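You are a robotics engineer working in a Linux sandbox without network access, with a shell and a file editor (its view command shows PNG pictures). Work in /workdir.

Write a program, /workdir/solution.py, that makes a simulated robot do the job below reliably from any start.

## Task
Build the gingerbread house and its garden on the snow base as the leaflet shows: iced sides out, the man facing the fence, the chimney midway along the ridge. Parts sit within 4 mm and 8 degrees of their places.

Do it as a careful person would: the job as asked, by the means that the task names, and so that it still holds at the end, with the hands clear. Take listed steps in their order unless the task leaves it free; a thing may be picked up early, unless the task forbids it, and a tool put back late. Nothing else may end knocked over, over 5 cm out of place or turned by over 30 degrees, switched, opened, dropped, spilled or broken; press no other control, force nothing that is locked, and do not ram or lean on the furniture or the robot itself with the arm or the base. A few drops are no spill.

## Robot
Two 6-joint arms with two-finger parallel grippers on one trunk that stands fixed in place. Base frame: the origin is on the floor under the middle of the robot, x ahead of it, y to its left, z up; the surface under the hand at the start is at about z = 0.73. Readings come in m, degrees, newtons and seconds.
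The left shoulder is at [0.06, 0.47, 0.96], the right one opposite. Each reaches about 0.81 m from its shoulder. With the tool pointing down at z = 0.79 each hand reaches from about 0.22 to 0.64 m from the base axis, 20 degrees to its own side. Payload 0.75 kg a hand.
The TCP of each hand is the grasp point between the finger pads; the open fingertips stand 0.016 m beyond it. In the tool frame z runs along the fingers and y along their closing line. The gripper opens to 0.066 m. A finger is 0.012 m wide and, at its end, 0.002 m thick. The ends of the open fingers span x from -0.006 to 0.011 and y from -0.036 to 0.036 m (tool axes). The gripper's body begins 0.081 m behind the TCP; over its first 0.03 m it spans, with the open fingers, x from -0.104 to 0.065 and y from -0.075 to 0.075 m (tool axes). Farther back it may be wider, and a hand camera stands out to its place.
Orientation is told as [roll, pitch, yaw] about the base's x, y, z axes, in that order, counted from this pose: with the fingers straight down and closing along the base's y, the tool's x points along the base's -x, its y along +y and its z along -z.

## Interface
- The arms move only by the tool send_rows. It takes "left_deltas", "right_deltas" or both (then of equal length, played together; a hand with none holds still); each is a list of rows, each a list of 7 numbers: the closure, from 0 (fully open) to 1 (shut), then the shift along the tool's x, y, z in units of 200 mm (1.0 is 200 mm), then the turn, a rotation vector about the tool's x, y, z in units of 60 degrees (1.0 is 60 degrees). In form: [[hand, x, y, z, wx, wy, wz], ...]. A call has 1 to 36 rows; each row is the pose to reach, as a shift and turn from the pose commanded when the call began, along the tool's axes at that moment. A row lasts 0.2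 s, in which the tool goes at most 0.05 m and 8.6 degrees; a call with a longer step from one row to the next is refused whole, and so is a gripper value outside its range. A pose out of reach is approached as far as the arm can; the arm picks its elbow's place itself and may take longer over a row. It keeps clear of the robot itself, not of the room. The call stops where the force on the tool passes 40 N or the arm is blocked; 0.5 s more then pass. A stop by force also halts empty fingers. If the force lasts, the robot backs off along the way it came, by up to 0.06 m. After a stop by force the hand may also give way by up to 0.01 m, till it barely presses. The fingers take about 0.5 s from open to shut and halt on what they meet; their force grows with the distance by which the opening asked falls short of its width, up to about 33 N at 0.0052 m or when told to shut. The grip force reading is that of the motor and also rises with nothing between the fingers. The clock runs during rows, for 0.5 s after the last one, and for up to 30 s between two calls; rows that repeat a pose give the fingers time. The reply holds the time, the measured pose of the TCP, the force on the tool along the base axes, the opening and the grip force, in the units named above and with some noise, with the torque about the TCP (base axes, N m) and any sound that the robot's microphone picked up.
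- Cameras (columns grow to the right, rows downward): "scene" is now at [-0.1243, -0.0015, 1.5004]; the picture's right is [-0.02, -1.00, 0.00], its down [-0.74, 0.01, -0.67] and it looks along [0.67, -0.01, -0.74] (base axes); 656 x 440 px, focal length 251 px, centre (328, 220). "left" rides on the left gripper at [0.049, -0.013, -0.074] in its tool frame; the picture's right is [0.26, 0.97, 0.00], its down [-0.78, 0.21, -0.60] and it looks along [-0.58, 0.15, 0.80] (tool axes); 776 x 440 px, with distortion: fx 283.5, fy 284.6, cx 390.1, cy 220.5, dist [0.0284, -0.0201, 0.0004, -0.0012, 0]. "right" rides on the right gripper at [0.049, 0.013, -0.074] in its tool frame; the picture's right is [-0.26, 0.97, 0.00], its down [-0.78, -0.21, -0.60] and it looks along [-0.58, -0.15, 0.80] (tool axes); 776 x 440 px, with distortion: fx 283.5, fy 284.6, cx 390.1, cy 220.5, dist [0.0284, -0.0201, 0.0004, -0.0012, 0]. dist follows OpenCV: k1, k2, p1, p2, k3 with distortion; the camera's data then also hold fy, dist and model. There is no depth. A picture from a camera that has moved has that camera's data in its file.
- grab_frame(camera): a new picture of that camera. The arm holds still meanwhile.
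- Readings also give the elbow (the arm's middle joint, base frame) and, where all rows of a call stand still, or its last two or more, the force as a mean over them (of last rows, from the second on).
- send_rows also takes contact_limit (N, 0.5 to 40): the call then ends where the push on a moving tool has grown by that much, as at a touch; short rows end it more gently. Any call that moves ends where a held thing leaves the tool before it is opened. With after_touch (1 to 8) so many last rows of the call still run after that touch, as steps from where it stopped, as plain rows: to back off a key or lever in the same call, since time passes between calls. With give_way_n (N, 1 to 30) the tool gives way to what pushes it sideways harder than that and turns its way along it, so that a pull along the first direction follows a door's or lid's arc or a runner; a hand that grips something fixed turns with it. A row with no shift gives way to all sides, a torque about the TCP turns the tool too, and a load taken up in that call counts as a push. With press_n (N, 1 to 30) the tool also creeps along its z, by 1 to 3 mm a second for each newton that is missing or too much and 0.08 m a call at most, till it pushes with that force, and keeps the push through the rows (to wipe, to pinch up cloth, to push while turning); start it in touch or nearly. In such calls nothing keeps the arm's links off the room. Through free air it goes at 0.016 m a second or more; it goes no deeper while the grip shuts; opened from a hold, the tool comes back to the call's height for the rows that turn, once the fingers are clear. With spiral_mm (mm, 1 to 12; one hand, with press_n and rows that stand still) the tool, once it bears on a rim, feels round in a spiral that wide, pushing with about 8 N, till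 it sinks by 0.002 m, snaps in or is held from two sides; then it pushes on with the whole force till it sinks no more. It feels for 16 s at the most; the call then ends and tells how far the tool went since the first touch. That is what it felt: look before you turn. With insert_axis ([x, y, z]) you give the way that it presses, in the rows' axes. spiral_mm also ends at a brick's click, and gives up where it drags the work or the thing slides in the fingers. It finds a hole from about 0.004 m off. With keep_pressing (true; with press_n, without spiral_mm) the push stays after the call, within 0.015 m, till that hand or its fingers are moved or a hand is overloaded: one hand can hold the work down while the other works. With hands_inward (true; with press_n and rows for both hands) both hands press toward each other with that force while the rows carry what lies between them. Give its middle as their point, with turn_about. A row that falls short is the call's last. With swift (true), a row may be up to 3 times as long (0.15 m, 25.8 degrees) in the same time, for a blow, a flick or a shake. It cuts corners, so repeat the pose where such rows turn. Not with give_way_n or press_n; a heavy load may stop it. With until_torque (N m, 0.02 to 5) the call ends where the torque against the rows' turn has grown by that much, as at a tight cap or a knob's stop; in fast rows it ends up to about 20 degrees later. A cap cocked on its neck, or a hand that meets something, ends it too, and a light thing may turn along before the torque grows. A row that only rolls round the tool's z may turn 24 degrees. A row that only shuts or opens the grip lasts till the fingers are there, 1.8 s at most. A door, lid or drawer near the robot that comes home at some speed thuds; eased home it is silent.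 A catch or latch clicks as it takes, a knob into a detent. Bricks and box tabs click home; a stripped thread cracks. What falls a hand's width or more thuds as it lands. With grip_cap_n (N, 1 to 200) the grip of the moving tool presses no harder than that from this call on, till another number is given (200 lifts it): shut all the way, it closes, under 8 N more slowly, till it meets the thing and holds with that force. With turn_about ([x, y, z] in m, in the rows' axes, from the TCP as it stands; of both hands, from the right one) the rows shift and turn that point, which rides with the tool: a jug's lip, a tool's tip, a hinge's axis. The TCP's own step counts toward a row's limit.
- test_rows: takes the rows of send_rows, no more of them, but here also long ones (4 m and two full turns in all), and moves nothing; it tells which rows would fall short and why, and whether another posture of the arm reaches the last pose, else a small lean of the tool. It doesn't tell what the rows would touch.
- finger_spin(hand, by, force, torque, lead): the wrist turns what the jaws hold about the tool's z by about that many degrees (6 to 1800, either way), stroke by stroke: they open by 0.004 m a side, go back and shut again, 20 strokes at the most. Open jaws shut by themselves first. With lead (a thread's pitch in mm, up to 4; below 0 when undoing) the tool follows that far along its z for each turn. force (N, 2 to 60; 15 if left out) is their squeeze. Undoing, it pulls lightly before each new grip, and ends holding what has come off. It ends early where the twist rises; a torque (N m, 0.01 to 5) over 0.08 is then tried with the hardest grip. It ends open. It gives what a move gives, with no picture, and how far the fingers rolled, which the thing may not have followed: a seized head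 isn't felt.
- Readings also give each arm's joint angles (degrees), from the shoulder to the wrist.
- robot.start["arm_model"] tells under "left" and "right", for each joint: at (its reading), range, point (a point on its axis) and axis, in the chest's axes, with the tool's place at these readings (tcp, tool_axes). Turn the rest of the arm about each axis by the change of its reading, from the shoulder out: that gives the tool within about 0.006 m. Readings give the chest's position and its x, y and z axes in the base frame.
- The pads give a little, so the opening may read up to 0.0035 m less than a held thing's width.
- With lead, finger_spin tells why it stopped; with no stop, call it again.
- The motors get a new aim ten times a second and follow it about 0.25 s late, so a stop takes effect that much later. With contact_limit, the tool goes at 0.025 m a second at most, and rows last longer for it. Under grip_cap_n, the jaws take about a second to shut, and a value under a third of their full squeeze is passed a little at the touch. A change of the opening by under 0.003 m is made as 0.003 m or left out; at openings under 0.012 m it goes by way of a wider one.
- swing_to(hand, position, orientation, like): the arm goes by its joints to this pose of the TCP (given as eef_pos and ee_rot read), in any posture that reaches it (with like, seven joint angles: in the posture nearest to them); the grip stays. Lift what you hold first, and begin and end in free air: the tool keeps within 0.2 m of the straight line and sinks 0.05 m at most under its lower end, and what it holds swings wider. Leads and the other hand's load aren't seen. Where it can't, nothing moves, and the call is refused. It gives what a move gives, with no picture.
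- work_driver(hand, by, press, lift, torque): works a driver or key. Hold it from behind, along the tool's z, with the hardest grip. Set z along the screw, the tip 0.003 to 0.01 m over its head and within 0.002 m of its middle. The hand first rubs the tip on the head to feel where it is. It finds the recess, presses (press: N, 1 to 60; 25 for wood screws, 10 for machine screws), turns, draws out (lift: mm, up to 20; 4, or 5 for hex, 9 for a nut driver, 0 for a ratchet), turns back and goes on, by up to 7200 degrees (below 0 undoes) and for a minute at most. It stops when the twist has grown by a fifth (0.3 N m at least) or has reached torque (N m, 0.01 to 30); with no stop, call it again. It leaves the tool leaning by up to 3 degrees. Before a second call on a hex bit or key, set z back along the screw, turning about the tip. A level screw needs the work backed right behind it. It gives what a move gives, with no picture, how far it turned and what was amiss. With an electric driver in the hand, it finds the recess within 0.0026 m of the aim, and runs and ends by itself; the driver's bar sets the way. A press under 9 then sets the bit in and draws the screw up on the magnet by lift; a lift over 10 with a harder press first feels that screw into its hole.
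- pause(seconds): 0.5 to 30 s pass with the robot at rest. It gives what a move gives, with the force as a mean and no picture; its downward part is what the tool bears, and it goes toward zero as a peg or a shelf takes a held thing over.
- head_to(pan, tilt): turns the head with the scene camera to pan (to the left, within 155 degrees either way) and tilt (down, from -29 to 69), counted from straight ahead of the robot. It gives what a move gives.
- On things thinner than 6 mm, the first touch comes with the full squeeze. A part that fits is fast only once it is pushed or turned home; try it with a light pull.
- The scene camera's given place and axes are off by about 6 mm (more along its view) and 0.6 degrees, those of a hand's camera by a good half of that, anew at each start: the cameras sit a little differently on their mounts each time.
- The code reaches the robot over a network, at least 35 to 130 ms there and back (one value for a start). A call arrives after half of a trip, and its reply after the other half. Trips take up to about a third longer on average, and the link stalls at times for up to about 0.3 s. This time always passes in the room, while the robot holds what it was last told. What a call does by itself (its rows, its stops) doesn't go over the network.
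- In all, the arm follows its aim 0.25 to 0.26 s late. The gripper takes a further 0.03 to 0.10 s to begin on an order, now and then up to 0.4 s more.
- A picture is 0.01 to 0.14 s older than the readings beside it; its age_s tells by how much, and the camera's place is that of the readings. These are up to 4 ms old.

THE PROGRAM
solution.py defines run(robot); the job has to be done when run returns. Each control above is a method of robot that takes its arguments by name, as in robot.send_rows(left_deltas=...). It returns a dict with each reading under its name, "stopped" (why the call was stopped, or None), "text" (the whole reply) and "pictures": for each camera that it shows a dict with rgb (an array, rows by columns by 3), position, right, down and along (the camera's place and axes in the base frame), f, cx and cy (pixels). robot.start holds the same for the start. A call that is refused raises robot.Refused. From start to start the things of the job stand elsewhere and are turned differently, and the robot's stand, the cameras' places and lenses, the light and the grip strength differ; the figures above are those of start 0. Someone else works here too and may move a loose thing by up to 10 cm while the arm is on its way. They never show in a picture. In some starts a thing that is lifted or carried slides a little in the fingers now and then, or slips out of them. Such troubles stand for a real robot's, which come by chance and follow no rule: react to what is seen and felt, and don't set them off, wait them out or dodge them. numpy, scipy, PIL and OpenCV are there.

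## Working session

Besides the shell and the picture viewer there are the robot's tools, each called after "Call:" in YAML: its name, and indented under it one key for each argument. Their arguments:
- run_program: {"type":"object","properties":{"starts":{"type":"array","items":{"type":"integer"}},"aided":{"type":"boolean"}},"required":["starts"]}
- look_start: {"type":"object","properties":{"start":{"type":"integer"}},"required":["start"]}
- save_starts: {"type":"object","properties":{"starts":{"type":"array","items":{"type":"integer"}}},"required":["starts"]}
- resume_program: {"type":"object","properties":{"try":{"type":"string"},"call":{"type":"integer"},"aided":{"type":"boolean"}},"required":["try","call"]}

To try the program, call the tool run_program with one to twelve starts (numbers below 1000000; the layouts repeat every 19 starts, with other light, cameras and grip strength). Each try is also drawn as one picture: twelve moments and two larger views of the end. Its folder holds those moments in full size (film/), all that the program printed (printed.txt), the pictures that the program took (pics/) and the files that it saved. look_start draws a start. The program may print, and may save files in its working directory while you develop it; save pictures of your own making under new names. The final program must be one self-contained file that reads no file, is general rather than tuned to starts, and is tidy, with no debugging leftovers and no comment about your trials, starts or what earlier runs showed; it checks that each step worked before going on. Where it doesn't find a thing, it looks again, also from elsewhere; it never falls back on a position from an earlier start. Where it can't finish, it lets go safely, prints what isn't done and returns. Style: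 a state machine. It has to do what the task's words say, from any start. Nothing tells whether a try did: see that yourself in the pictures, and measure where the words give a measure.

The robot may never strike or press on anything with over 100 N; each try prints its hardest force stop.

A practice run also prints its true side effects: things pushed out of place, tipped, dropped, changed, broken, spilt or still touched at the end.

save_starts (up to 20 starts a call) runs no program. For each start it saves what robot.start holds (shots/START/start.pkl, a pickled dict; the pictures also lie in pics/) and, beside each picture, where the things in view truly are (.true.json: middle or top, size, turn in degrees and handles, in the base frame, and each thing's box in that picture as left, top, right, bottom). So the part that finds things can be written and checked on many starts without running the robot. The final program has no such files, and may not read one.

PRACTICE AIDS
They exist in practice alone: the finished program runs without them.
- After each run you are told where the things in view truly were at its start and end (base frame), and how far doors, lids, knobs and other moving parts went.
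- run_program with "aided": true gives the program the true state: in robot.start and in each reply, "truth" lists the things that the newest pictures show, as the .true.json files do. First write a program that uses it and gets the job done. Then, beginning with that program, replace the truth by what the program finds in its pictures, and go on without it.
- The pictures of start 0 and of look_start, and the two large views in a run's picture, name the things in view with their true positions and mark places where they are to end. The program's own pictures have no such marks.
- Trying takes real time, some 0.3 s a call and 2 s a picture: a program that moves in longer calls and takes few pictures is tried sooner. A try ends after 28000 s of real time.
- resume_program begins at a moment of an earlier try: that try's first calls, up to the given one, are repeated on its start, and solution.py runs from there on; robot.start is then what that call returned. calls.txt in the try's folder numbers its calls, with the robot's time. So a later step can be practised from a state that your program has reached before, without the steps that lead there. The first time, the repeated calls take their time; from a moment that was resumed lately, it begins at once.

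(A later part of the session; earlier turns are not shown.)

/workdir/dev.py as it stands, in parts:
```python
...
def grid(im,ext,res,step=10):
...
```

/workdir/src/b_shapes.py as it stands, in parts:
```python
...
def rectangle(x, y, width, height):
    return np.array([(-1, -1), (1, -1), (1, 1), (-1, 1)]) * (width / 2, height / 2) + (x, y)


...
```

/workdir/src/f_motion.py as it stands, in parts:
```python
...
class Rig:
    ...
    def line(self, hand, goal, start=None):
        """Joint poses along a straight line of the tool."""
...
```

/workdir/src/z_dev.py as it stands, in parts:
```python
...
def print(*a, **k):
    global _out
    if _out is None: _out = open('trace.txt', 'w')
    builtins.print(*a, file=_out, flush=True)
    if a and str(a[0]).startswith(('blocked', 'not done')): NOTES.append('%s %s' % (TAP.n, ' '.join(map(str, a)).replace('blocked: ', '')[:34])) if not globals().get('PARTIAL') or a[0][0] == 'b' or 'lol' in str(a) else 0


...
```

```bash
cd /workdir; cat src/b_shapes.py
```

```text
# ---------------------------------------------------------------- shapes

WOOD, MAT, WHITE, SHADE, SLOT, BROWN, GREEN, RED, PINK, YELLOW, STICK, BLACK = range(12)
PALETTE = np.array([(145, 120, 85), (85, 92, 100), (165, 165, 162), (115, 115, 113), (60, 58, 58),
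                    (115, 68, 42), (48, 92, 46), (130, 25, 32), (150, 105, 122), (170, 130, 35),
                    (140, 140, 136), (28, 28, 28)], np.float32)


def rectangle(x, y, width, height):
    return np.array([(-1, -1), (1, -1), (1, 1), (-1, 1)]) * (width / 2, height / 2) + (x, y)


def arc(x, y, radius, first, last, count=9):
    angles = np.radians(np.linspace(first, last, count))
    return np.c_[np.cos(angles), np.sin(angles)] * radius + (x, y)


def disc(x, y, radius, count=16):
    return arc(x, y, radius, 0, 360, count + 1)[:-1]


def stroke(line, width):
    line = np.array(line, float)
    side = unit(np.gradient(line, axis=0)) @ [[0, 1], [-1, 0]] * width / 2
    return np.r_[line + side, (line - side)[::-1]]


def mirrored(*pieces):
    """An outline from its right half, given from the bottom to the top."""
    half = np.vstack(pieces)
    return np.r_[half, (half * (-1, 1))[half[:, 0] > 1e-6][::-1]]


def along_ring(ring, step):
    """Evenly spaced points and tangents along a closed outline."""
    points, tangents = [], []
    for a, b in zip(ring, np.roll(ring, -1, axis=0)):
        count = max(1, round(np.linalg.norm(b - a) / step))
        points += [a + (b - a) * (k + 0.5) / count for k in range(count)]
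        tangents += [(b - a) / count] * count
    return np.array(points), np.array(tangents)


def lifted(points, height):
    return np.c_[points, np.full(len(points), height)]


class Slab:
    """An outline with holes, extruded along z, with coloured marks on its upper face."""

    def __init__(self, outline, low, high, colour, holes=(), marks=(), both_faces=False,
                 flank=None, step=2.0):
        rings = [np.array(ring, float) for ring in (outline, *holes)]
        self.low, self.high, self.grain = low, high, step / 8
        self.corners = np.vstack(rings)
        self.sides = np.vstack([np.roll(ring, -1, axis=0) - ring for ring in rings])
        self.flanks = np.full(len(self.corners), colour if flank is None else SLOT)
        self.flanks[:len(rings[0])] = colour if flank is None else flank
        self.box = np.array([[*self.corners.min(0), low], [*self.corners.max(0), high]])
        blank = np.full(self.cell(self.box[1, :2])[::-1] + 3, -1, np.int16)
        voids = [(-1, hole) for hole in holes]
        self.upper = self.painted(blank, [(colour, outline), *marks, *voids])
        self.lower = self.upper if both_faces else self.painted(blank, [(colour, outline), *voids])
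        self.lines = []
        for ring in rings:
            self.add_line(ring, step, (low, high), False)
        for _, ring in marks:
            self.add_line(np.array(ring, float), step, (low, high)[not both_faces:], True)
        before = np.vstack([ring - np.roll(ring, 1, axis=0) for ring in rings])
        self.joints = np.stack([before, self.sides])
        self.levels = np.linspace(low, high, 2 * max(2, round((high - low) / step)) + 1)[1::2]

    def cell(self, points):
        return np.rint((points - self.box[0, :2]) / self.grain).astype(int) + 1

    def painted(self, blank, shapes):
        paint = blank.copy()
        for colour, ring in shapes:
            cells = (np.array(ring) - self.box[0, :2]) / self.grain + 1
            cv2.fillPoly(paint, [np.rint(cells * 16).astype(np.int32)], int(colour), shift=4)
        return paint

    def add_line(self, ring, step, heights, is_mark):
        points, tangents = along_ring(ring, step)
        self.lines += [(lifted(points, h), lifted(tangents, 0), is_mark) for h in heights]

    def edges(self, eye):
        """Points and tangents of the edges that may show from the eye."""
        found = []
        for points, tangents, is_mark in self.lines:
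            steep = np.abs(unit(eye - points)[:, 2]) > (0.3 if is_mark else -1)
            found.append((points[steep], tangents[steep]))
        sight = self.corners - eye[:2]
        facing = self.joints[..., 0] * sight[:, 1] - self.joints[..., 1] * sight[:, 0]
        rims = self.corners[facing[0] * facing[1] < 0]
        rise = np.tile(Z * (self.high - self.low) / len(self.levels), (len(rims), 1))
        found += [(lifted(rims, level), rise) for level in self.levels]
        return [np.vstack(column) for column in zip(*found)]

    def colour_at(self, paint, points):
        cells = np.clip(self.cell(points), 0, np.array(paint.shape[::-1]) - 1)
        return paint[cells[:, 1], cells[:, 0]]

    def hit(self, eye, rays):
        """How far along each ray the slab is met (or infinity), and its colour there."""
        depth, colour = np.full(len(rays), np.inf), np.zeros(len(rays), int)
        ends = (self.box - eye)[:, None] / np.where(np.abs(rays) < 1e-9, 1e-9, rays)
        enter, leave = ends.min(0), ends.max(0)
        near = np.flatnonzero((enter.max(1) <= leave.min(1)) & (leave.min(1) > 0))
        if len(near):
            flat, first, last = rays[near, :2], enter[near, 2], leave[near, 2]
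            face = self.colour_at(self.upper if eye[2] > self.low else self.lower,
                                  eye[:2] + flat * np.clip(first, -1e5, 1e5)[:, None])
            on_face = (face >= 0) & (first > 0)
            offset, sides = self.corners - eye[:2], self.sides
            slant = flat[:, :1] * sides[:, 1] - flat[:, 1:] * sides[:, 0] + 1e-12
            reach = (offset[:, 0] * sides[:, 1] - offset[:, 1] * sides[:, 0]) / slant
            share = (offset[:, 0] * flat[:, 1:] - offset[:, 1] * flat[:, :1]) / slant
            reach[(share < 0) | (share > 1) | (reach < np.maximum(first, 0)[:, None])
                  | (reach > last[:, None])] = np.inf
            depth[near] = np.where(on_face, first, reach.min(1))
            colour[near] = np.where(on_face, face, self.flanks[reach.argmin(1)])
        return depth, colour

    def cloud(self, step):
        """Points along the rims."""
        rim = np.vstack([corner + side * share for corner, side in zip(self.corners, self.sides)
                         for share in np.arange(0, 1, step / np.linalg.norm(side))])
        return np.vstack([lifted(rim, self.low), lifted(rim, self.high)]
                         + [lifted(self.corners, level) for level in self.levels[1::3]])


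class Ball:
    def __init__(self, radius, colour):
        self.radius, self.colour = radius, colour

    def edges(self, eye):
        toward, sine = unit(eye), self.radius / np.linalg.norm(eye)
        axes = np.linalg.svd(toward[None])[2][1:]
        points, tangents = along_ring(disc(0, 0, self.radius * np.sqrt(1 - sine ** 2), 48), 9)
        return points @ axes + toward * self.radius * sine, tangents @ axes

    def hit(self, eye, rays):
        square = (rays ** 2).sum(1)
        middle = -(rays @ eye) / square
        half = middle ** 2 - (eye @ eye - self.radius ** 2) / square
        depth = np.where((half > 0) & (middle > 0), middle - np.sqrt(np.abs(half)), np.inf)
        return depth, np.full(len(rays), self.colour)

    def cloud(self, step):
        grid = np.mgrid[-2:3, -2:3, -2:3].reshape(3, -1).T
        return unit(grid[np.abs(grid).max(1) == 2]) * self.radius


class Hull:
    """A convex solid. Seen by a camera, it is a piece of a gripper."""

    def __init__(self, points):
        hull = ConvexHull(np.array(points, float))
        self.corners = hull.points[hull.vertices]
        self.planes = np.unique(hull.equations.round(4), axis=0)
        ends = hull.points[hull.simplices]
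        along = [ends + share * (np.roll(ends, 1, axis=1) - ends) for share in (0, 0.25, 0.5, 0.75)]
        self.skin = hull.points if len(points) > 30 else np.unique(np.reshape(along, (-1, 3)).round(1), axis=0)

    def hit(self, eye, rays):
        slope = rays @ self.planes[:, :3].T + 1e-12
        reach = -(self.planes[:, :3] @ eye + self.planes[:, 3]) / slope
        enter = np.where(slope < 0, reach, -np.inf).max(1)
        leave = np.where(slope > 0, reach, np.inf).min(1)
        return np.where((enter < leave) & (enter > 0), enter, np.inf), np.full(len(rays), BLACK)

    def distance(self, points):
        return (points @ self.planes[:, :3].T + self.planes[:, 3]).max(1)


def section(z, xs, ys):
    return [(x, y, z) for x in xs for y in ys]


def block(xs, ys, zs):
    return Hull(section(zs[0], xs, ys) + section(zs[1], xs, ys))


def finger(side):
    cuts = [section(z, xs, side * np.array(ys)) for z, xs, ys in (
        (16, (-1.5, 8.9), (0.1, 0.9)), (-25, (-15.5, 16.6), (3.5, 19.6)),
        (-42, (-27, 29), (4.9, 27)), (-58, (-27, 29), (6, 27)), (-80, (-20, 20), (8, 27)))]
    return [Hull(cuts[0] + cuts[1]), Hull(sum(cuts[1:], []))]


class FingerTip(Hull):
    """A finger's end with its three sharp edges, by which a hand's camera is calibrated."""

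    def __init__(self, side, opening):
        near = np.array([8.86, side * (opening / 2 + 0.2), 16])
        far = np.array([-1.51, side * (opening / 2 + 0.07), 16])
        outer, inner = np.array([0.187, side * 0.469, -1]), np.array([-0.334, side * 0.085, -1])
        super().__init__([near, far, near + 50 * outer, far + 50 * inner, near + (9, side * 4.3, -50)])
        runs = ((near, outer, range(3, 25)), (far, inner, range(2, 36)), (near, (far - near) / 10, range(2, 9)))
        self.points = np.array([start + k * way for start, way, steps in runs for k in steps])
        self.tangents = np.array([way for _, way, steps in runs for _ in steps])

    def edges(self, eye):
        return self.points, self.tangents


FINGERS = {side: finger(side) for side in (-1, 1)}
PALM = [block((-22, 20), (-76, 76), (-105, -76)), block((-38, 30), (-30, 30), (-140, -80)),
        block((20, 68), (-36, 36), (-105, -68)), block((-120, -38), (-25, 25), (-142, -88)),
        block((-36, 36), (-36, 36), (-235, -140))]
ARM = [block((-32, 32), (-32, 32), (-200, 20)), block((-28, 28), (-54, 54), (-330, -190))]
PLATFORM = [block((-100, 180), (-600, 600), (700, 836))]

# A plate's x runs across it, its y up and its z out of the iced face.


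def plate(outline, colour=BROWN, **details):
    return [Slab(outline, -3, 3, colour, **details)]


def tab(half):
    return [(half - 2, -11), (half, -7), (half, 0)]


def wall_shape():
    outline = mirrored(tab(26), [(56, 0), (56, 66), (46.2, 66), (44.2, 62), (44.2, 33), (35.8, 33),
                                 (35.8, 62), (33.8, 66)])
    marks = [(WHITE, disc(x, 8.7, 2, 8)) for x in range(-30, 31, 10)]
    for x in (-16, 16):
        marks.append((WHITE, rectangle(x, 34, 20, 24)))
        marks += [(YELLOW, rectangle(x + a, 34 + b, 7, 9)) for a in (-4.5, 4.5) for b in (-5.5, 5.5)]
    return plate(outline, marks=marks)


def gable_shape(front):
    down, out = np.array([1, -1]) / np.sqrt(2), np.array([1, 1]) / np.sqrt(2)
    peg = [(0, 118) + a * down + b * out
           for a, b in ((57, 0), (57, 6), (55, 10), (39, 10), (37, 6), (37, 0))]
    door = [arc(0, 31, 14, 90, 0, 7), [(14, 0)]] if front else []
    outline = mirrored(*door, [(38.8, 0), (40.8, 4), (40.8, 33), (49.2, 33), (49.2, 4), (51.2, 0),
                               (60, 0), (60, 58)], peg, [(0, 118)])
    marks = [(WHITE, stroke([(s * 35.5, 75), (0, 110)], 2.6)) for s in (-1, 1)]
    if front:
        marks.append((WHITE, stroke(np.vstack([(17.3, 3), arc(0, 31, 17.3, 0, 180, 13), (-17.3, 3)]), 2.4)))
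        marks.append((RED, mirrored([(0, 64.3), (3, 68)], arc(5.5, 78, 5.6, -40, 140, 7), [(0, 79.5)])))
        marks += [(GREEN, disc(x, y, 3.2, 8)) for x in (-28, 28) for y in (11, 25, 39, 53)]
    else:
        marks += [(WHITE, disc(0, 72, 13, 24)), (YELLOW, disc(0, 72, 11, 24)),
                  (WHITE, rectangle(0, 72, 24, 2.2)), (WHITE, rectangle(0, 72, 2.2, 24))]
    return plate(outline, marks=marks, both_faces=not front)


def roof_shape():
    holes = [rectangle(x, 45, 8.4, 21.6) for x in (-40, 40)]
    marks = [(RED, disc(x, 76, 3.5, 10)) for x in (-48, -34, 34, 48)]
    for row in range(4):
        marks += [(WHITE, stroke(arc(x, 66 - 16 * row, 9, 180, 360), 2))
                  for x in (range(-45, 46, 18) if row % 2 else range(-36, 37, 18))]
    return plate(rectangle(0, 46, 116, 92), holes=holes, marks=marks)


def tree_shape(forked):
    tiers = [(28, 0), (28, 3), (17.5, 21), (21.5, 21), (11.5, 40), (15, 40)]
    marks = [(WHITE, disc(s * x, y, 2.2, 8)) for s in (-1, 1) for x, y in ((18, 7), (12, 27), (9, 45))]
    if forked:
        outline = mirrored(tab(14), tiers, [(8, 55), (6, 55), (4.2, 51), (4.2, 28)])
    else:
        outline = mirrored([(4.2, 28.5), (4.2, 4), (6.2, 0)], tiers, [(0, 72)])
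        marks.append((YELLOW, disc(0, 58, 3, 10)))
    return plate(outline, GREEN, marks=marks, both_faces=True)


def man_shape():
    outline = mirrored(tab(9), [(14, 0), (14, 8), (9, 17), (9, 27)], arc(14.5, 32, 5, -90, 90, 5),
                       [(7, 37)], arc(0, 46.5, 9.5, -50, 90, 8))
    marks = [(WHITE, rectangle(x, 32, 2, 8)) for x in (-14, 14)]
    marks += [(RED, disc(0, y, 2.2, 8)) for y in (23.5, 32)]
    marks += [(WHITE, disc(x, 50, 1.5, 8)) for x in (-3.5, 3.5)]
    marks.append((WHITE, stroke(arc(0, 46.8, 5.2, 205, 335, 6), 1.7)))
    return plate(outline, marks=marks)


def fence_shape():
    outline = mirrored(tab(22), [(32.5, 0)], [(32.5 - 6.5 * k, (26, 33)[k % 2]) for k in range(6)])
    marks = [(WHITE, rectangle(x, 16.2, 3.3, 25.5)) for x in range(-26, 27, 13)]
    return plate(outline, marks=marks + [(WHITE, rectangle(0, 16, 61, 3.3))])


def chimney_shape():
    joints = [(0, 39.7, 30, 3.6), (0, 30.8, 30, 1.8), (0, 21.8, 30, 1.8), (0, 26, 1.8, 9),
              (-8, 35, 1.8, 9), (8, 35, 1.8, 9)]
    return [Slab(mirrored([(0, 13), (13, 0), (16, 0), (16, 42)]), -12, 12, BROWN,
                 marks=[(WHITE, rectangle(*joint)) for joint in joints], both_faces=True)]


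def lollipop_shape():
    """Its origin is the middle of the ball and its stick runs along -z."""
    band = Slab(disc(0, 0, 11.5, 32), -3, 3, WHITE, marks=[(RED, disc(0, 0, 10.5, 32))], both_faces=True)
    return [Ball(10.85, RED), band, Slab(disc(0, 0, 2), -58, -10, STICK)]


def base_shape():
    outline = mirrored(arc(123, -97, 15, -90, 0, 6), arc(123, 97, 15, 0, 90, 6))
    holes, marks = [rectangle(-36, -52, 19.6, 8)], []
    for s in (-1, 1):
        holes += [rectangle(s * 45, 35, 8, 53.6), rectangle(s * 102, -40, 29.6, 8),
                  rectangle(s * 56, -95, 45.6, 8), disc(s * 108, 70, 2.7, 8)]
        marks += [(RED, disc(s * 108, 70, 8)), (WHITE, disc(s * 108, 70, 4))]
    marks += [(PINK, disc(2 * (-1) ** k, -22 - 19 * k, 7)) for k in range(5)]
    return [Slab(outline, -12, 0, WHITE, holes, marks, flank=SHADE, step=2.5),
            Slab(outline, -16, -12, RED, step=4)]


def rack_shape(length, width, slots):
    return [Slab(rectangle(0, 0, length, width), -14, 0, WHITE, slots, flank=SHADE, step=3)]
```

Call:
run_program:
  starts: [2,7,13,18,21,26,32,37]
  aided: true

```text
start 2: the program ran to its end; ended at 1523 s after 1155 calls; force stops 0; side effects: house pop is still touched; picture: runs/043_start2/film.png
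truly, at the start (base frame, m): snow base middle [0.449, -0.002, 0.746], turned -117.0 degrees; gingerbread side wall middle [0.357, 0.335, 0.776], turned -90.0 degrees; gingerbread side wall middle [0.409, 0.335, 0.776], turned -90.0 degrees; gingerbread front gable middle [0.617, 0.335, 0.797], turned -90.0 degrees; gingerbread back gable middle [0.565, 0.335, 0.797], turned -90.0 degrees; gingerbread roof panel middle [0.461, 0.335, 0.784], turned -90.0 degrees; gingerbread roof panel middle [0.513, 0.335, 0.784], turned -90.0 degrees; gingerbread chimney middle [0.567, -0.325, 0.773], turned -90.0 degrees; forked tree half middle [0.432, -0.235, 0.771], turned -90.0 degrees; pointed tree half middle [0.497, -0.235, 0.774], turned -90.0 degrees; forked tree half middle [0.432, -0.325, 0.771], turned -90.0 degrees; pointed tree half middle [0.497, -0.325, 0.774], turned -90.0 degrees; gingerbread fence middle [0.367, -0.231, 0.76], turned -90.0 degrees; gingerbread fence middle [0.367, -0.329, 0.76], turned -90.0 degrees; gingerbread man middle [0.562, -0.223, 0.771], turned -90.0 degrees; red lollipop middle [0.629, -0.315, 0.772], turned -90.0 degrees
truly, at the end (base frame, m): snow base middle [0.425, 0.002, 0.746], turned -39.0 degrees; gingerbread side wall middle [0.357, 0.335, 0.776], turned -90.0 degrees; gingerbread side wall middle [0.409, 0.335, 0.776], turned -90.0 degrees; gingerbread front gable middle [0.617, 0.335, 0.797], turned -90.0 degrees; gingerbread back gable middle [0.565, 0.335, 0.797], turned -90.0 degrees; gingerbread roof panel middle [0.461, 0.335, 0.784], turned -90.0 degrees; gingerbread roof panel middle [0.513, 0.335, 0.784], turned -90.0 degrees; gingerbread chimney middle [0.563, -0.282, 0.773], turned -91.0 degrees; forked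 tree half middle [0.432, -0.235, 0.771], turned -90.0 degrees; pointed tree half middle [0.497, -0.235, 0.774], turned -90.0 degrees; forked tree half middle [0.432, -0.325, 0.771], turned -90.0 degrees; pointed tree half middle [0.497, -0.325, 0.774], turned -90.0 degrees; gingerbread fence middle [0.367, -0.231, 0.76], turned -90.0 degrees; gingerbread fence middle [0.367, -0.329, 0.76], turned -90.0 degrees; gingerbread man middle [0.562, -0.223, 0.771], turned -90.0 degrees; red lollipop middle [0.386, 0.123, 0.777], turned -162.0 degrees
NOTES 1154 not done: right lollipop
OFF [] calls 1155 t 1522.3 real 2759 cpu 141

start 7: the program ran to its end; ended at 1550 s after 1153 calls; force stops 0; side effects: house pop is still touched; picture: runs/043_start7/film.png
truly, at the start (base frame, m): snow base middle [0.4, 0.073, 0.746], turned -50.0 degrees; gingerbread side wall middle [0.257, 0.335, 0.776], turned -90.0 degrees; gingerbread side wall middle [0.309, 0.335, 0.776], turned -90.0 degrees; gingerbread front gable middle [0.517, 0.335, 0.797], turned -90.0 degrees; gingerbread back gable middle [0.465, 0.335, 0.797], turned -90.0 degrees; gingerbread roof panel middle [0.361, 0.335, 0.784], turned -90.0 degrees; gingerbread roof panel middle [0.413, 0.335, 0.784], turned -90.0 degrees; gingerbread chimney middle [0.467, -0.325, 0.773], turned -90.0 degrees; forked tree half middle [0.332, -0.235, 0.771], turned -90.0 degrees; pointed tree half middle [0.397, -0.235, 0.774], turned -90.0 degrees; forked tree half middle [0.332, -0.325, 0.771], turned -90.0 degrees; pointed tree half middle [0.397, -0.325, 0.774], turned -90.0 degrees; gingerbread fence middle [0.267, -0.231, 0.76], turned -90.0 degrees; gingerbread fence middle [0.267, -0.329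, 0.76], turned -90.0 degrees; gingerbread man middle [0.462, -0.223, 0.771], turned -90.0 degrees; red lollipop middle [0.529, -0.315, 0.772], turned -90.0 degrees
truly, at the end (base frame, m): snow base middle [0.427, 0.002, 0.746], turned -39.0 degrees; gingerbread side wall middle [0.257, 0.335, 0.776], turned -90.0 degrees; gingerbread side wall middle [0.309, 0.335, 0.776], turned -90.0 degrees; gingerbread front gable middle [0.517, 0.335, 0.797], turned -90.0 degrees; gingerbread back gable middle [0.465, 0.335, 0.797], turned -90.0 degrees; gingerbread roof panel middle [0.361, 0.335, 0.784], turned -90.0 degrees; gingerbread roof panel middle [0.413, 0.335, 0.784], turned -90.0 degrees; gingerbread chimney middle [0.467, -0.325, 0.773], turned -90.0 degrees; forked tree half middle [0.332, -0.235, 0.771], turned -90.0 degrees; pointed tree half middle [0.397, -0.235, 0.774], turned -90.0 degrees; forked tree half middle [0.332, -0.325, 0.771], turned -90.0 degrees; pointed tree half middle [0.397, -0.325, 0.774], turned -90.0 degrees; gingerbread fence middle [0.267, -0.231, 0.76], turned -90.0 degrees; gingerbread fence middle [0.267, -0.329, 0.76], turned -90.0 degrees; gingerbread man middle [0.462, -0.223, 0.771], turned -90.0 degrees; red lollipop middle [0.55, -0.019, 0.817], turned -149.0 degrees
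NOTES 348 note lolli; 354 thud; 367 the arm fell short; 380 hand lolli; 1152 not done: right lollipop
OFF ['right loll'] calls 1153 t 1549.3 real 2842 cpu 142

start 13: the program ran to its end; ended at 1502 s after 1156 calls; force stops 0; side effects: house pop is still touched; picture: runs/043_start13/film.png
truly, at the start (base frame, m): snow base middle [0.366, -0.037, 0.746], turned 178.0 degrees; gingerbread side wall middle [0.307, 0.335, 0.776], turned -90.0 degrees; gingerbread side wall middle [0.359, 0.335, 0.776], turned -90.0 degrees; gingerbread front gable middle [0.567, 0.335, 0.797], turned -90.0 degrees; gingerbread back gable middle [0.515, 0.335, 0.797], turned -90.0 degrees; gingerbread roof panel middle [0.411, 0.335, 0.784], turned -90.0 degrees; gingerbread roof panel middle [0.463, 0.335, 0.784], turned -90.0 degrees; gingerbread chimney middle [0.517, -0.325, 0.773], turned -90.0 degrees; forked tree half middle [0.382, -0.235, 0.771], turned -90.0 degrees; pointed tree half middle [0.447, -0.235, 0.774], turned -90.0 degrees; forked tree half middle [0.382, -0.325, 0.771], turned -90.0 degrees; pointed tree half middle [0.447, -0.325, 0.774], turned -90.0 degrees; gingerbread fence middle [0.317, -0.231, 0.76], turned -90.0 degrees; gingerbread fence middle [0.317, -0.329, 0.76], turned -90.0 degrees; gingerbread man middle [0.512, -0.223, 0.771], turned -90.0 degrees; red lollipop middle [0.594, -0.324, 0.772], turned 41.0 degrees
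truly, at the end (base frame, m): snow base middle [0.43, 0.005, 0.746], turned -41.0 degrees; gingerbread side wall middle [0.307, 0.335, 0.776], turned -90.0 degrees; gingerbread side wall middle [0.359, 0.335, 0.776], turned -90.0 degrees; gingerbread front gable middle [0.567, 0.335, 0.797], turned -90.0 degrees; gingerbread back gable middle [0.515, 0.335, 0.797], turned -90.0 degrees; gingerbread roof panel middle [0.411, 0.335, 0.784], turned -90.0 degrees; gingerbread roof panel middle [0.463, 0.335, 0.784], turned -90.0 degrees; forked tree half middle [0.382, -0.235, 0.771], turned -90.0 degrees; pointed tree half middle [0.447, -0.235, 0.774], turned -90.0 degrees; forked tree half middle [0.382, -0.325, 0.771], turned -90.0 degrees; pointed tree half middle [0.447, -0.325, 0.774], turned -90.0 degrees; gingerbread fence middle [0.317, -0.231, 0.76], turned -90.0 degrees; gingerbread fence middle [0.317, -0.329, 0.76], turned -90.0 degrees; red lollipop middle [0.56, -0.011, 0.777], turned 120.0 degrees; red lollipop middle [0.394, 0.129, 0.785], turned -132.0 degrees; gingerbread board middle [0.437, 0.035, 0.749], turned -90.0 degrees
NOTES 68 surv None; 1155 not done: left lollipop
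OFF ['left lolli'] calls 1156 t 1502.0 real 2686 cpu 137

start 18: the program ran to its end; ended at 1602 s after 1154 calls; force stops 0; side effects: none; picture: runs/043_start18/film.png
truly, at the start (base frame, m): snow base middle [0.451, 0.016, 0.746], turned -172.0 degrees; gingerbread side wall middle [0.357, 0.335, 0.776], turned -90.0 degrees; gingerbread side wall middle [0.409, 0.335, 0.776], turned -90.0 degrees; gingerbread front gable middle [0.617, 0.335, 0.797], turned -90.0 degrees; gingerbread back gable middle [0.565, 0.335, 0.797], turned -90.0 degrees; gingerbread roof panel middle [0.461, 0.335, 0.784], turned -90.0 degrees; gingerbread roof panel middle [0.513, 0.335, 0.784], turned -90.0 degrees; gingerbread chimney middle [0.567, -0.325, 0.773], turned -90.0 degrees; forked tree half middle [0.432, -0.235, 0.771], turned -90.0 degrees; pointed tree half middle [0.497, -0.235, 0.774], turned -90.0 degrees; forked tree half middle [0.432, -0.325, 0.771], turned -90.0 degrees; pointed tree half middle [0.497, -0.325, 0.774], turned -90.0 degrees; gingerbread fence middle [0.367, -0.231, 0.76], turned -90.0 degrees; gingerbread fence middle [0.367, -0.329, 0.76], turned -90.0 degrees; gingerbread man middle [0.562, -0.223, 0.771], turned -90.0 degrees; red lollipop middle [0.629, -0.315, 0.772], turned -90.0 degrees
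truly, at the end (base frame, m): snow base middle [0.426, -0.004, 0.746], turned -40.0 degrees; gingerbread side wall middle [0.357, 0.335, 0.776], turned -90.0 degrees; gingerbread side wall middle [0.409, 0.335, 0.776], turned -90.0 degrees; gingerbread front gable middle [0.617, 0.335, 0.797], turned -90.0 degrees; gingerbread back gable middle [0.565, 0.335, 0.797], turned -90.0 degrees; gingerbread roof panel middle [0.461, 0.335, 0.784], turned -90.0 degrees; gingerbread roof panel middle [0.513, 0.335, 0.784], turned -90.0 degrees; gingerbread chimney middle [0.567, -0.325, 0.773], turned -90.0 degrees; forked tree half middle [0.432, -0.235, 0.771], turned -90.0 degrees; pointed tree half middle [0.497, -0.235, 0.774], turned -90.0 degrees; forked tree half middle [0.432, -0.325, 0.771], turned -90.0 degrees; pointed tree half middle [0.497, -0.325, 0.774], turned -90.0 degrees; gingerbread fence middle [0.367, -0.231, 0.76], turned -90.0 degrees; gingerbread fence middle [0.367, -0.329, 0.76], turned -90.0 degrees; gingerbread man middle [0.562, -0.223, 0.771], turned -90.0 degrees; red lollipop middle [0.554, -0.018, 0.777], turned 174.0 degrees
NOTES 136 hand lolli; 151 hand lolli; 534 hand lolli; 534 set_ lolli; 759 note lolli; 765 thud; 1153 not done: left lollipop
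OFF [] calls 1154 t 1601.9 real 2801 cpu 153

start 21: the program ran to its end; ended at 1652 s after 1155 calls; force stops 0; side effects: none; picture: runs/043_start21/film.png
truly, at the start (base frame, m): snow base middle [0.449, -0.002, 0.746], turned -117.0 degrees; gingerbread side wall middle [0.357, 0.335, 0.776], turned -90.0 degrees; gingerbread side wall middle [0.409, 0.335, 0.776], turned -90.0 degrees; gingerbread front gable middle [0.617, 0.335, 0.797], turned -90.0 degrees; gingerbread back gable middle [0.565, 0.335, 0.797], turned -90.0 degrees; gingerbread roof panel middle [0.461, 0.335, 0.784], turned -90.0 degrees; gingerbread roof panel middle [0.513, 0.335, 0.784], turned -90.0 degrees; gingerbread chimney middle [0.567, -0.325, 0.773], turned -90.0 degrees; forked tree half middle [0.432, -0.235, 0.771], turned -90.0 degrees; pointed tree half middle [0.497, -0.235, 0.774], turned -90.0 degrees; forked tree half middle [0.432, -0.325, 0.771], turned -90.0 degrees; pointed tree half middle [0.497, -0.325, 0.774], turned -90.0 degrees; gingerbread fence middle [0.367, -0.231, 0.76], turned -90.0 degrees; gingerbread fence middle [0.367, -0.329, 0.76], turned -90.0 degrees; gingerbread man middle [0.562, -0.223, 0.771], turned -90.0 degrees; red lollipop middle [0.629, -0.315, 0.772], turned -90.0 degrees
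truly, at the end (base frame, m): snow base middle [0.424, 0.0, 0.746], turned -38.0 degrees; gingerbread side wall middle [0.357, 0.335, 0.776], turned -90.0 degrees; gingerbread side wall middle [0.409, 0.335, 0.776], turned -90.0 degrees; gingerbread front gable middle [0.617, 0.334, 0.797], turned -90.0 degrees; gingerbread back gable middle [0.565, 0.334, 0.797], turned -90.0 degrees; gingerbread roof panel middle [0.461, 0.335, 0.784], turned -90.0 degrees; gingerbread roof panel middle [0.513, 0.334, 0.784], turned -90.0 degrees; gingerbread chimney middle [0.565, -0.326, 0.773], turned -90.0 degrees; forked tree half middle [0.43, -0.235, 0.771], turned -90.0 degrees; pointed tree half middle [0.495, -0.236, 0.774], turned -90.0 degrees; forked tree half middle [0.43, -0.325, 0.771], turned -90.0 degrees; pointed tree half middle [0.495, -0.326, 0.774], turned -90.0 degrees; gingerbread fence middle [0.365, -0.231, 0.76], turned -90.0 degrees; gingerbread fence middle [0.365, -0.329, 0.76], turned -90.0 degrees; gingerbread man middle [0.56, -0.224, 0.771], turned -90.0 degrees; red lollipop middle [0.381, 0.117, 0.777], turned -139.0 degrees
NOTES 920 note lolli; 942 hand lolli; 942 set_ lolli; 966 hand lolli; 966 set_ lolli; 990 hand lolli; 1004 hand lolli; 1069 note lolli; 1091 hand lolli; 1105 hand lolli; 1154 not done: right lollipop
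OFF ['left lolli'] calls 1155 t 1651.5 real 2827 cpu 155

start 26: the program ran to its end; ended at 1476 s after 1152 calls; force stops 0; side effects: house pop is still touched; picture: runs/043_start26/film.png
truly, at the start (base frame, m): snow base middle [0.4, 0.073, 0.746], turned -50.0 degrees; gingerbread side wall middle [0.257, 0.335, 0.776], turned -90.0 degrees; gingerbread side wall middle [0.309, 0.335, 0.776], turned -90.0 degrees; gingerbread front gable middle [0.517, 0.335, 0.797], turned -90.0 degrees; gingerbread back gable middle [0.465, 0.335, 0.797], turned -90.0 degrees; gingerbread roof panel middle [0.361, 0.335, 0.784], turned -90.0 degrees; gingerbread roof panel middle [0.413, 0.335, 0.784], turned -90.0 degrees; gingerbread chimney middle [0.467, -0.325, 0.773], turned -90.0 degrees; forked tree half middle [0.332, -0.235, 0.771], turned -90.0 degrees; pointed tree half middle [0.397, -0.235, 0.774], turned -90.0 degrees; forked tree half middle [0.332, -0.325, 0.771], turned -90.0 degrees; pointed tree half middle [0.397, -0.325, 0.774], turned -90.0 degrees; gingerbread fence middle [0.267, -0.231, 0.76], turned -90.0 degrees; gingerbread fence middle [0.267, -0.329, 0.76], turned -90.0 degrees; gingerbread man middle [0.462, -0.223, 0.771], turned -90.0 degrees; red lollipop middle [0.529, -0.315, 0.772], turned -90.0 degrees
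truly, at the end (base frame, m): snow base middle [0.424, 0.0, 0.746], turned -39.0 degrees; gingerbread side wall middle [0.257, 0.335, 0.776], turned -90.0 degrees; gingerbread side wall middle [0.309, 0.335, 0.776], turned -90.0 degrees; gingerbread front gable middle [0.517, 0.335, 0.797], turned -90.0 degrees; gingerbread back gable middle [0.465, 0.335, 0.797], turned -90.0 degrees; gingerbread roof panel middle [0.361, 0.335, 0.784], turned -90.0 degrees; gingerbread roof panel middle [0.413, 0.335, 0.784], turned -90.0 degrees; gingerbread chimney middle [0.467, -0.325, 0.773], turned -90.0 degrees; forked tree half middle [0.332, -0.235, 0.771], turned -90.0 degrees; pointed tree half middle [0.397, -0.235, 0.774], turned -90.0 degrees; forked tree half middle [0.332, -0.325, 0.771], turned -90.0 degrees; pointed tree half middle [0.397, -0.325, 0.774], turned -90.0 degrees; gingerbread fence middle [0.267, -0.231, 0.76], turned -90.0 degrees; gingerbread fence middle [0.267, -0.329, 0.76], turned -90.0 degrees; gingerbread man middle [0.462, -0.223, 0.771], turned -90.0 degrees; red lollipop middle [0.56, -0.014, 0.815], turned 6.0 degrees
NOTES 507 no clear way; 991 note lolli; 1011 hand lolli; 1025 hand lolli; 1151 not done: right lollipop
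OFF ['right loll'] calls 1152 t 1475.7 real 2771 cpu 132

start 32: the program ran to its end; ended at 1452 s after 1154 calls; force stops 0; side effects: house pop is still touched; picture: runs/043_start32/film.png
truly, at the start (base frame, m): snow base middle [0.366, -0.037, 0.746], turned 178.0 degrees; gingerbread side wall middle [0.307, 0.335, 0.776], turned -90.0 degrees; gingerbread side wall middle [0.359, 0.335, 0.776], turned -90.0 degrees; gingerbread front gable middle [0.567, 0.335, 0.797], turned -90.0 degrees; gingerbread back gable middle [0.515, 0.335, 0.797], turned -90.0 degrees; gingerbread roof panel middle [0.411, 0.335, 0.784], turned -90.0 degrees; gingerbread roof panel middle [0.463, 0.335, 0.784], turned -90.0 degrees; gingerbread chimney middle [0.517, -0.325, 0.773], turned -90.0 degrees; forked tree half middle [0.382, -0.235, 0.771], turned -90.0 degrees; pointed tree half middle [0.447, -0.235, 0.774], turned -90.0 degrees; forked tree half middle [0.382, -0.325, 0.771], turned -90.0 degrees; pointed tree half middle [0.447, -0.325, 0.774], turned -90.0 degrees; gingerbread fence middle [0.317, -0.231, 0.76], turned -90.0 degrees; gingerbread fence middle [0.317, -0.329, 0.76], turned -90.0 degrees; gingerbread man middle [0.512, -0.223, 0.771], turned -90.0 degrees; red lollipop middle [0.594, -0.324, 0.772], turned 41.0 degrees
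truly, at the end (base frame, m): snow base middle [0.432, -0.001, 0.746], turned -42.0 degrees; gingerbread side wall middle [0.307, 0.335, 0.776], turned -90.0 degrees; gingerbread side wall middle [0.359, 0.335, 0.776], turned -90.0 degrees; gingerbread front gable middle [0.567, 0.335, 0.797], turned -90.0 degrees; gingerbread back gable middle [0.515, 0.335, 0.797], turned -90.0 degrees; gingerbread roof panel middle [0.411, 0.335, 0.784], turned -90.0 degrees; gingerbread roof panel middle [0.463, 0.335, 0.784], turned -90.0 degrees; gingerbread chimney middle [0.517, -0.325, 0.773], turned -90.0 degrees; forked tree half middle [0.382, -0.235, 0.771], turned -90.0 degrees; pointed tree half middle [0.447, -0.235, 0.774], turned -90.0 degrees; forked tree half middle [0.382, -0.325, 0.771], turned -90.0 degrees; pointed tree half middle [0.447, -0.325, 0.774], turned -90.0 degrees; gingerbread fence middle [0.317, -0.231, 0.76], turned -90.0 degrees; gingerbread fence middle [0.317, -0.329, 0.76], turned -90.0 degrees; gingerbread man middle [0.512, -0.223, 0.771], turned -90.0 degrees; red lollipop middle [0.398, 0.123, 0.777], turned -141.0 degrees
NOTES 1153 not done: right lollipop
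OFF [] calls 1154 t 1451.5 real 2767 cpu 127

start 37: the program ran to its end; ended at 1540 s after 1156 calls; force stops 0; side effects: house pop is still touched; picture: runs/043_start37/film.png
truly, at the start (base frame, m): snow base middle [0.451, 0.016, 0.746], turned -172.0 degrees; gingerbread side wall middle [0.357, 0.335, 0.776], turned -90.0 degrees; gingerbread side wall middle [0.409, 0.335, 0.776], turned -90.0 degrees; gingerbread front gable middle [0.617, 0.335, 0.797], turned -90.0 degrees; gingerbread back gable middle [0.565, 0.335, 0.797], turned -90.0 degrees; gingerbread roof panel middle [0.461, 0.335, 0.784], turned -90.0 degrees; gingerbread roof panel middle [0.513, 0.335, 0.784], turned -90.0 degrees; gingerbread chimney middle [0.567, -0.325, 0.773], turned -90.0 degrees; forked tree half middle [0.432, -0.235, 0.771], turned -90.0 degrees; pointed tree half middle [0.497, -0.235, 0.774], turned -90.0 degrees; forked tree half middle [0.432, -0.325, 0.771], turned -90.0 degrees; pointed tree half middle [0.497, -0.325, 0.774], turned -90.0 degrees; gingerbread fence middle [0.367, -0.231, 0.76], turned -90.0 degrees; gingerbread fence middle [0.367, -0.329, 0.76], turned -90.0 degrees; gingerbread man middle [0.562, -0.223, 0.771], turned -90.0 degrees; red lollipop middle [0.629, -0.315, 0.772], turned -90.0 degrees
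truly, at the end (base frame, m): snow base middle [0.423, -0.003, 0.746], turned -37.0 degrees; gingerbread side wall middle [0.357, 0.335, 0.776], turned -90.0 degrees; gingerbread side wall middle [0.409, 0.335, 0.776], turned -90.0 degrees; gingerbread front gable middle [0.617, 0.335, 0.797], turned -90.0 degrees; gingerbread back gable middle [0.565, 0.335, 0.797], turned -90.0 degrees; gingerbread roof panel middle [0.461, 0.335, 0.784], turned -90.0 degrees; gingerbread roof panel middle [0.513, 0.335, 0.784], turned -90.0 degrees; gingerbread chimney middle [0.567, -0.325, 0.773], turned -90.0 degrees; forked tree half middle [0.432, -0.235, 0.771], turned -90.0 degrees; pointed tree half middle [0.497, -0.235, 0.774], turned -90.0 degrees; forked tree half middle [0.432, -0.325, 0.771], turned -90.0 degrees; pointed tree half middle [0.497, -0.325, 0.774], turned -90.0 degrees; gingerbread fence middle [0.367, -0.231, 0.76], turned -90.0 degrees; gingerbread fence middle [0.367, -0.329, 0.76], turned -90.0 degrees; gingerbread man middle [0.562, -0.223, 0.771], turned -90.0 degrees; red lollipop middle [0.545, -0.019, 0.817], turned 62.0 degrees
NOTES 496 note lolli; 516 hand lolli; 531 hand lolli; 806 thud; 894 hand lolli; 909 hand lolli; 1155 not done: right lollipop
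OFF ['right loll'] calls 1156 t 1539.6 real 2771 cpu 142
```

```bash
cd /workdir; cat > exp/fact_an.py <<'E'
import json,glob,sys,numpy as np
T=[]
for f in sorted(glob.glob(f'runs/{sys.argv[1]}_start*/trials.txt')):
    for l in open(f):
        t=json.loads(l); t['run']=f.split('/')[1][4:]; T.append(t)
for t in T: t['ang']=float(np.hypot(*t['lean'])); t['ok']=t['ang']<4.2 and t['seen']
print(len(T), np.mean([t['ok'] for t in T]))
for k in sys.argv[2].split(','):
    print(k, '  '.join(f"{v}: {sum(t['ok'] for t in T if t[k]==v)}/{sum(1 for t in T if t[k]==v)}" for v in sorted(set(t[k] for t in T))))
E
python3 exp/fact_an.py 043 deep,h,soft,pause,small,off,spot,hand,run; head -3 runs/043_start2/trials.txt
```

```text
206 0.23786407766990292
deep 0: 26/114  1: 23/92
h 1.5: 27/64  4.5: 14/80  8.0: 8/62
soft 0: 19/106  1: 30/100
pause 0: 23/104  1: 26/102
small 0: 25/110  1: 24/96
off -1.1: 11/49  0.0: 31/97  1.1: 7/60
spot l: 36/102  r: 13/104
hand l: 36/98  r: 13/108
run start13: 7/27  start18: 7/25  start2: 6/30  start21: 6/22  start26: 3/26  start32: 9/26  start37: 7/24  start7: 4/26
{"deep": 1, "h": 1.5, "soft": 0, "pause": 1, "small": 1, "off": 1.1, "spot": "r", "hand": "r", "ball": [0.99, -0.25, 2.78], "tip": [1.15, -0.33], "az": -105, "tilt": 29, "inhand": [4.6, 0.0, 1.7], "opening": 18.9, "t0": -1, "n": 93, "hop": [-0.27, -0.19, 0.19], "t1": -1, "lean": [6.2, 2.6], "seen": true}
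{"deep": 0, "h": 1.5, "soft": 1, "pause": 1, "small": 0, "off": 0.0, "spot": "l", "hand": "r", "ball": [0.39, 0.34, 1.06], "tip": [0.66, -0.2], "az": -90, "tilt": 31, "inhand": [4.6, -0.1, 10.1], "opening": 21.3, "t0": 1, "n": 132, "hop": [-0.01, -0.0, 0.09], "t1": 7, "lean": [-0.7, 6.0], "seen": true}
{"deep": 0, "h": 4.5, "soft": 1, "pause": 1, "small": 1, "off": 1.1, "spot": "r", "hand": "r", "ball": [1.11, 0.2, 5.37], "tip": [2.0, -0.04], "az": -90, "tilt": 31, "inhand": [4.1, -0.1, 8.5], "opening": 21.0, "t0": -1, "n": 165, "hop": [-0.64, 0.12, 0.32], "t1": -1, "lean": [6.4, 1.8], "seen": true}
```

```bash
cd /workdir; cat > tmp/a.py <<'E'
import sys; sys.argv=['x','043','h']
exec(open('exp/fact_an.py').read())
import matplotlib; matplotlib.use('Agg'); import matplotlib.pyplot as plt
fig,ax=plt.subplots(2,4,figsize=(17,9))
for i,s in enumerate('lr'):
    S=[t for t in T if t['spot']==s]
    L=np.array([t['lean'] for t in S]); B=np.array([t['ball'] for t in S]); P=np.array([t['tip'] for t in S]); ok=np.array([t['ok'] for t in S]); h=np.array([t['h'] for t in S])
    ax[i,0].scatter(L[:,0],L[:,1],c=h); ax[i,0].set_title(s+' lean (tool x frame), colour h'); ax[i,0].set_aspect(1)
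    for j,(X,n) in enumerate(((B,'ball'),(P,'tip'),(B[:,:2]-P,'ball-tip'))):
        ax[i,j+1].quiver(X[:,0],X[:,1],L[:,0],L[:,1],color=['g' if o else 'r' for o in ok],angles='xy',scale=200); ax[i,j+1].scatter(X[ok,0],X[ok,1],c='g'); ax[i,j+1].set_title(n); ax[i,j+1].set_aspect(1); ax[i,j+1].grid()
plt.tight_layout(); plt.savefig('tmp/m.png',dpi=80)
for s in 'lr':
  for h in (1.5,4.5,8):
    print(s,h,[f"{so}:{sum(t['ok'] for t in T if (t['spot'],t['h'],t['soft'])==(s,h,so))}/{sum(1 for t in T if (t['spot'],t['h'],t['soft'])==(s,h,so))}" for so in (0,1)])
for s in 'lr':
    print(s, np.unique([(t['az'],t['tilt']) for t in T if t['spot']==s],axis=0).tolist()[::6])
E
python3 tmp/a.py
```

```text
206 0.23786407766990292
h 1.5: 27/64  4.5: 14/80  8.0: 8/62Traceback (most recent call last):
  File "/workdir/tmp/a.py", line 3, in <module>
    import matplotlib; matplotlib.use('Agg'); import matplotlib.pyplot as plt
    ^^^^^^^^^^^^^^^^^
ModuleNotFoundError: No module named 'matplotlib'
```

View /workdir/tmp/m.png

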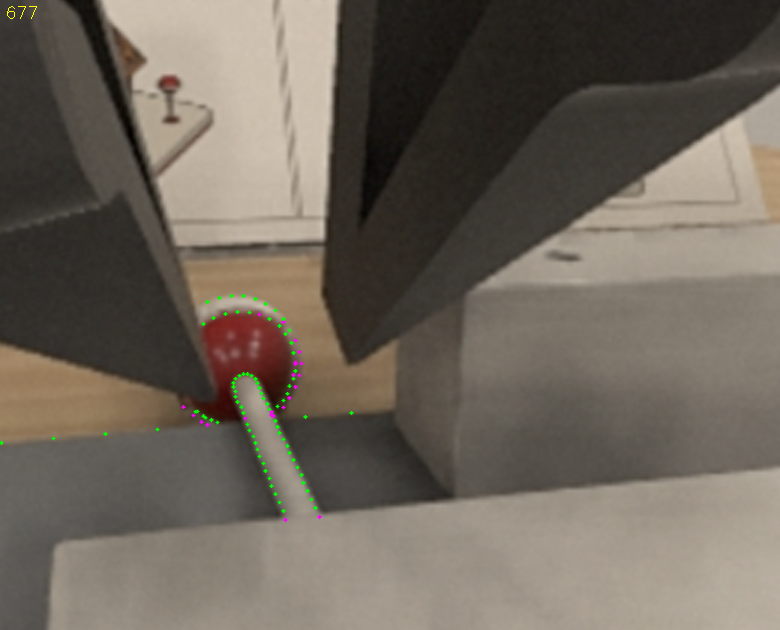

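```bash
cd /workdir; cat > tmp/a.py <<'E'
import sys; sys.argv=['x','043','h']
exec(open('exp/fact_an.py').read())
import cv2
W=400
def panel(pts,lim,title,arrows=None,cols=None):
    im=np.full((W,W,3),255,np.uint8); f=lambda p:(int(W/2+p[0]/lim*W/2),int(W/2-p[1]/lim*W/2))
    step=1 if lim<6 else 4
    for k in np.arange(-20,21,step):
        c=(150,150,150) if k==0 else (225,225,225)
        cv2.line(im,f((k,-lim)),f((k,lim)),c); cv2.line(im,f((-lim,k)),f((lim,k)),c)
    for i,p in enumerate(pts):
        cv2.circle(im,f(p),3,cols[i],-1)
        if arrows is not None: cv2.line(im,f(p),f(p[:2]+arrows[i]*lim/90),cols[i],1,cv2.LINE_AA)
    cv2.putText(im,title,(4,14),0,.5,(0,0,0)); cv2.rectangle(im,(0,0),(W-1,W-1),(0,0,0)); return im
rows=[]
for i,s in enumerate('lr'):
    S=[t for t in T if t['spot']==s]
    L=np.array([t['lean'] for t in S]); B=np.array([t['ball'] for t in S]); P=np.array([t['tip'] for t in S]); ok=np.array([t['ok'] for t in S]); h=np.array([t['h'] for t in S])
    ch=[{1.5:(255,0,0),4.5:(0,160,0),8:(0,0,255)}[x] for x in h]; co=[(0,170,0) if o else (0,0,255) for o in ok]
    rows.append(np.hstack([panel(L,14,s+' lean; h blue/green/red',None,ch)]+[panel(X,3.5,n,L,co) for X,n in ((B,'ball'),(P,'tip'),(B[:,:2]-P,'ball-tip'))]))
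cv2.imwrite('tmp/m.png',np.vstack(rows))
for s in 'lr':
  for h in (1.5,4.5,8):
    print(s,h,[f"{so}:{sum(t['ok'] for t in T if (t['spot'],t['h'],t['soft'])==(s,h,so))}/{sum(1 for t in T if (t['spot'],t['h'],t['soft'])==(s,h,so))}" for so in (0,1)])
for s in 'lr':
    print(s, np.unique([(t['az'],t['tilt']) for t in T if t['spot']==s],axis=0).tolist()[::6])
E
python3 tmp/a.py
```

```text
206 0.23786407766990292
h 1.5: 27/64  4.5: 14/80  8.0: 8/62
l 1.5 ['0:6/15', '1:10/20']
l 4.5 ['0:5/15', '1:8/22']
l 8 ['0:2/15', '1:5/15']
r 1.5 ['0:5/13', '1:6/16']
r 4.5 ['0:0/24', '1:1/19']
r 8 ['0:1/24', '1:0/8']
l [[-180, 0], [-179, 12], [-79, 41], [164, 1], [165, 4], [166, 3], [180, 2]]
r [[-176, 30], [-121, 41], [-118, 41], [-107, 29], [-105, 30], [-103, 31], [-90, 28], [-89, 28], [-78, 40], [-75, 41]]
```

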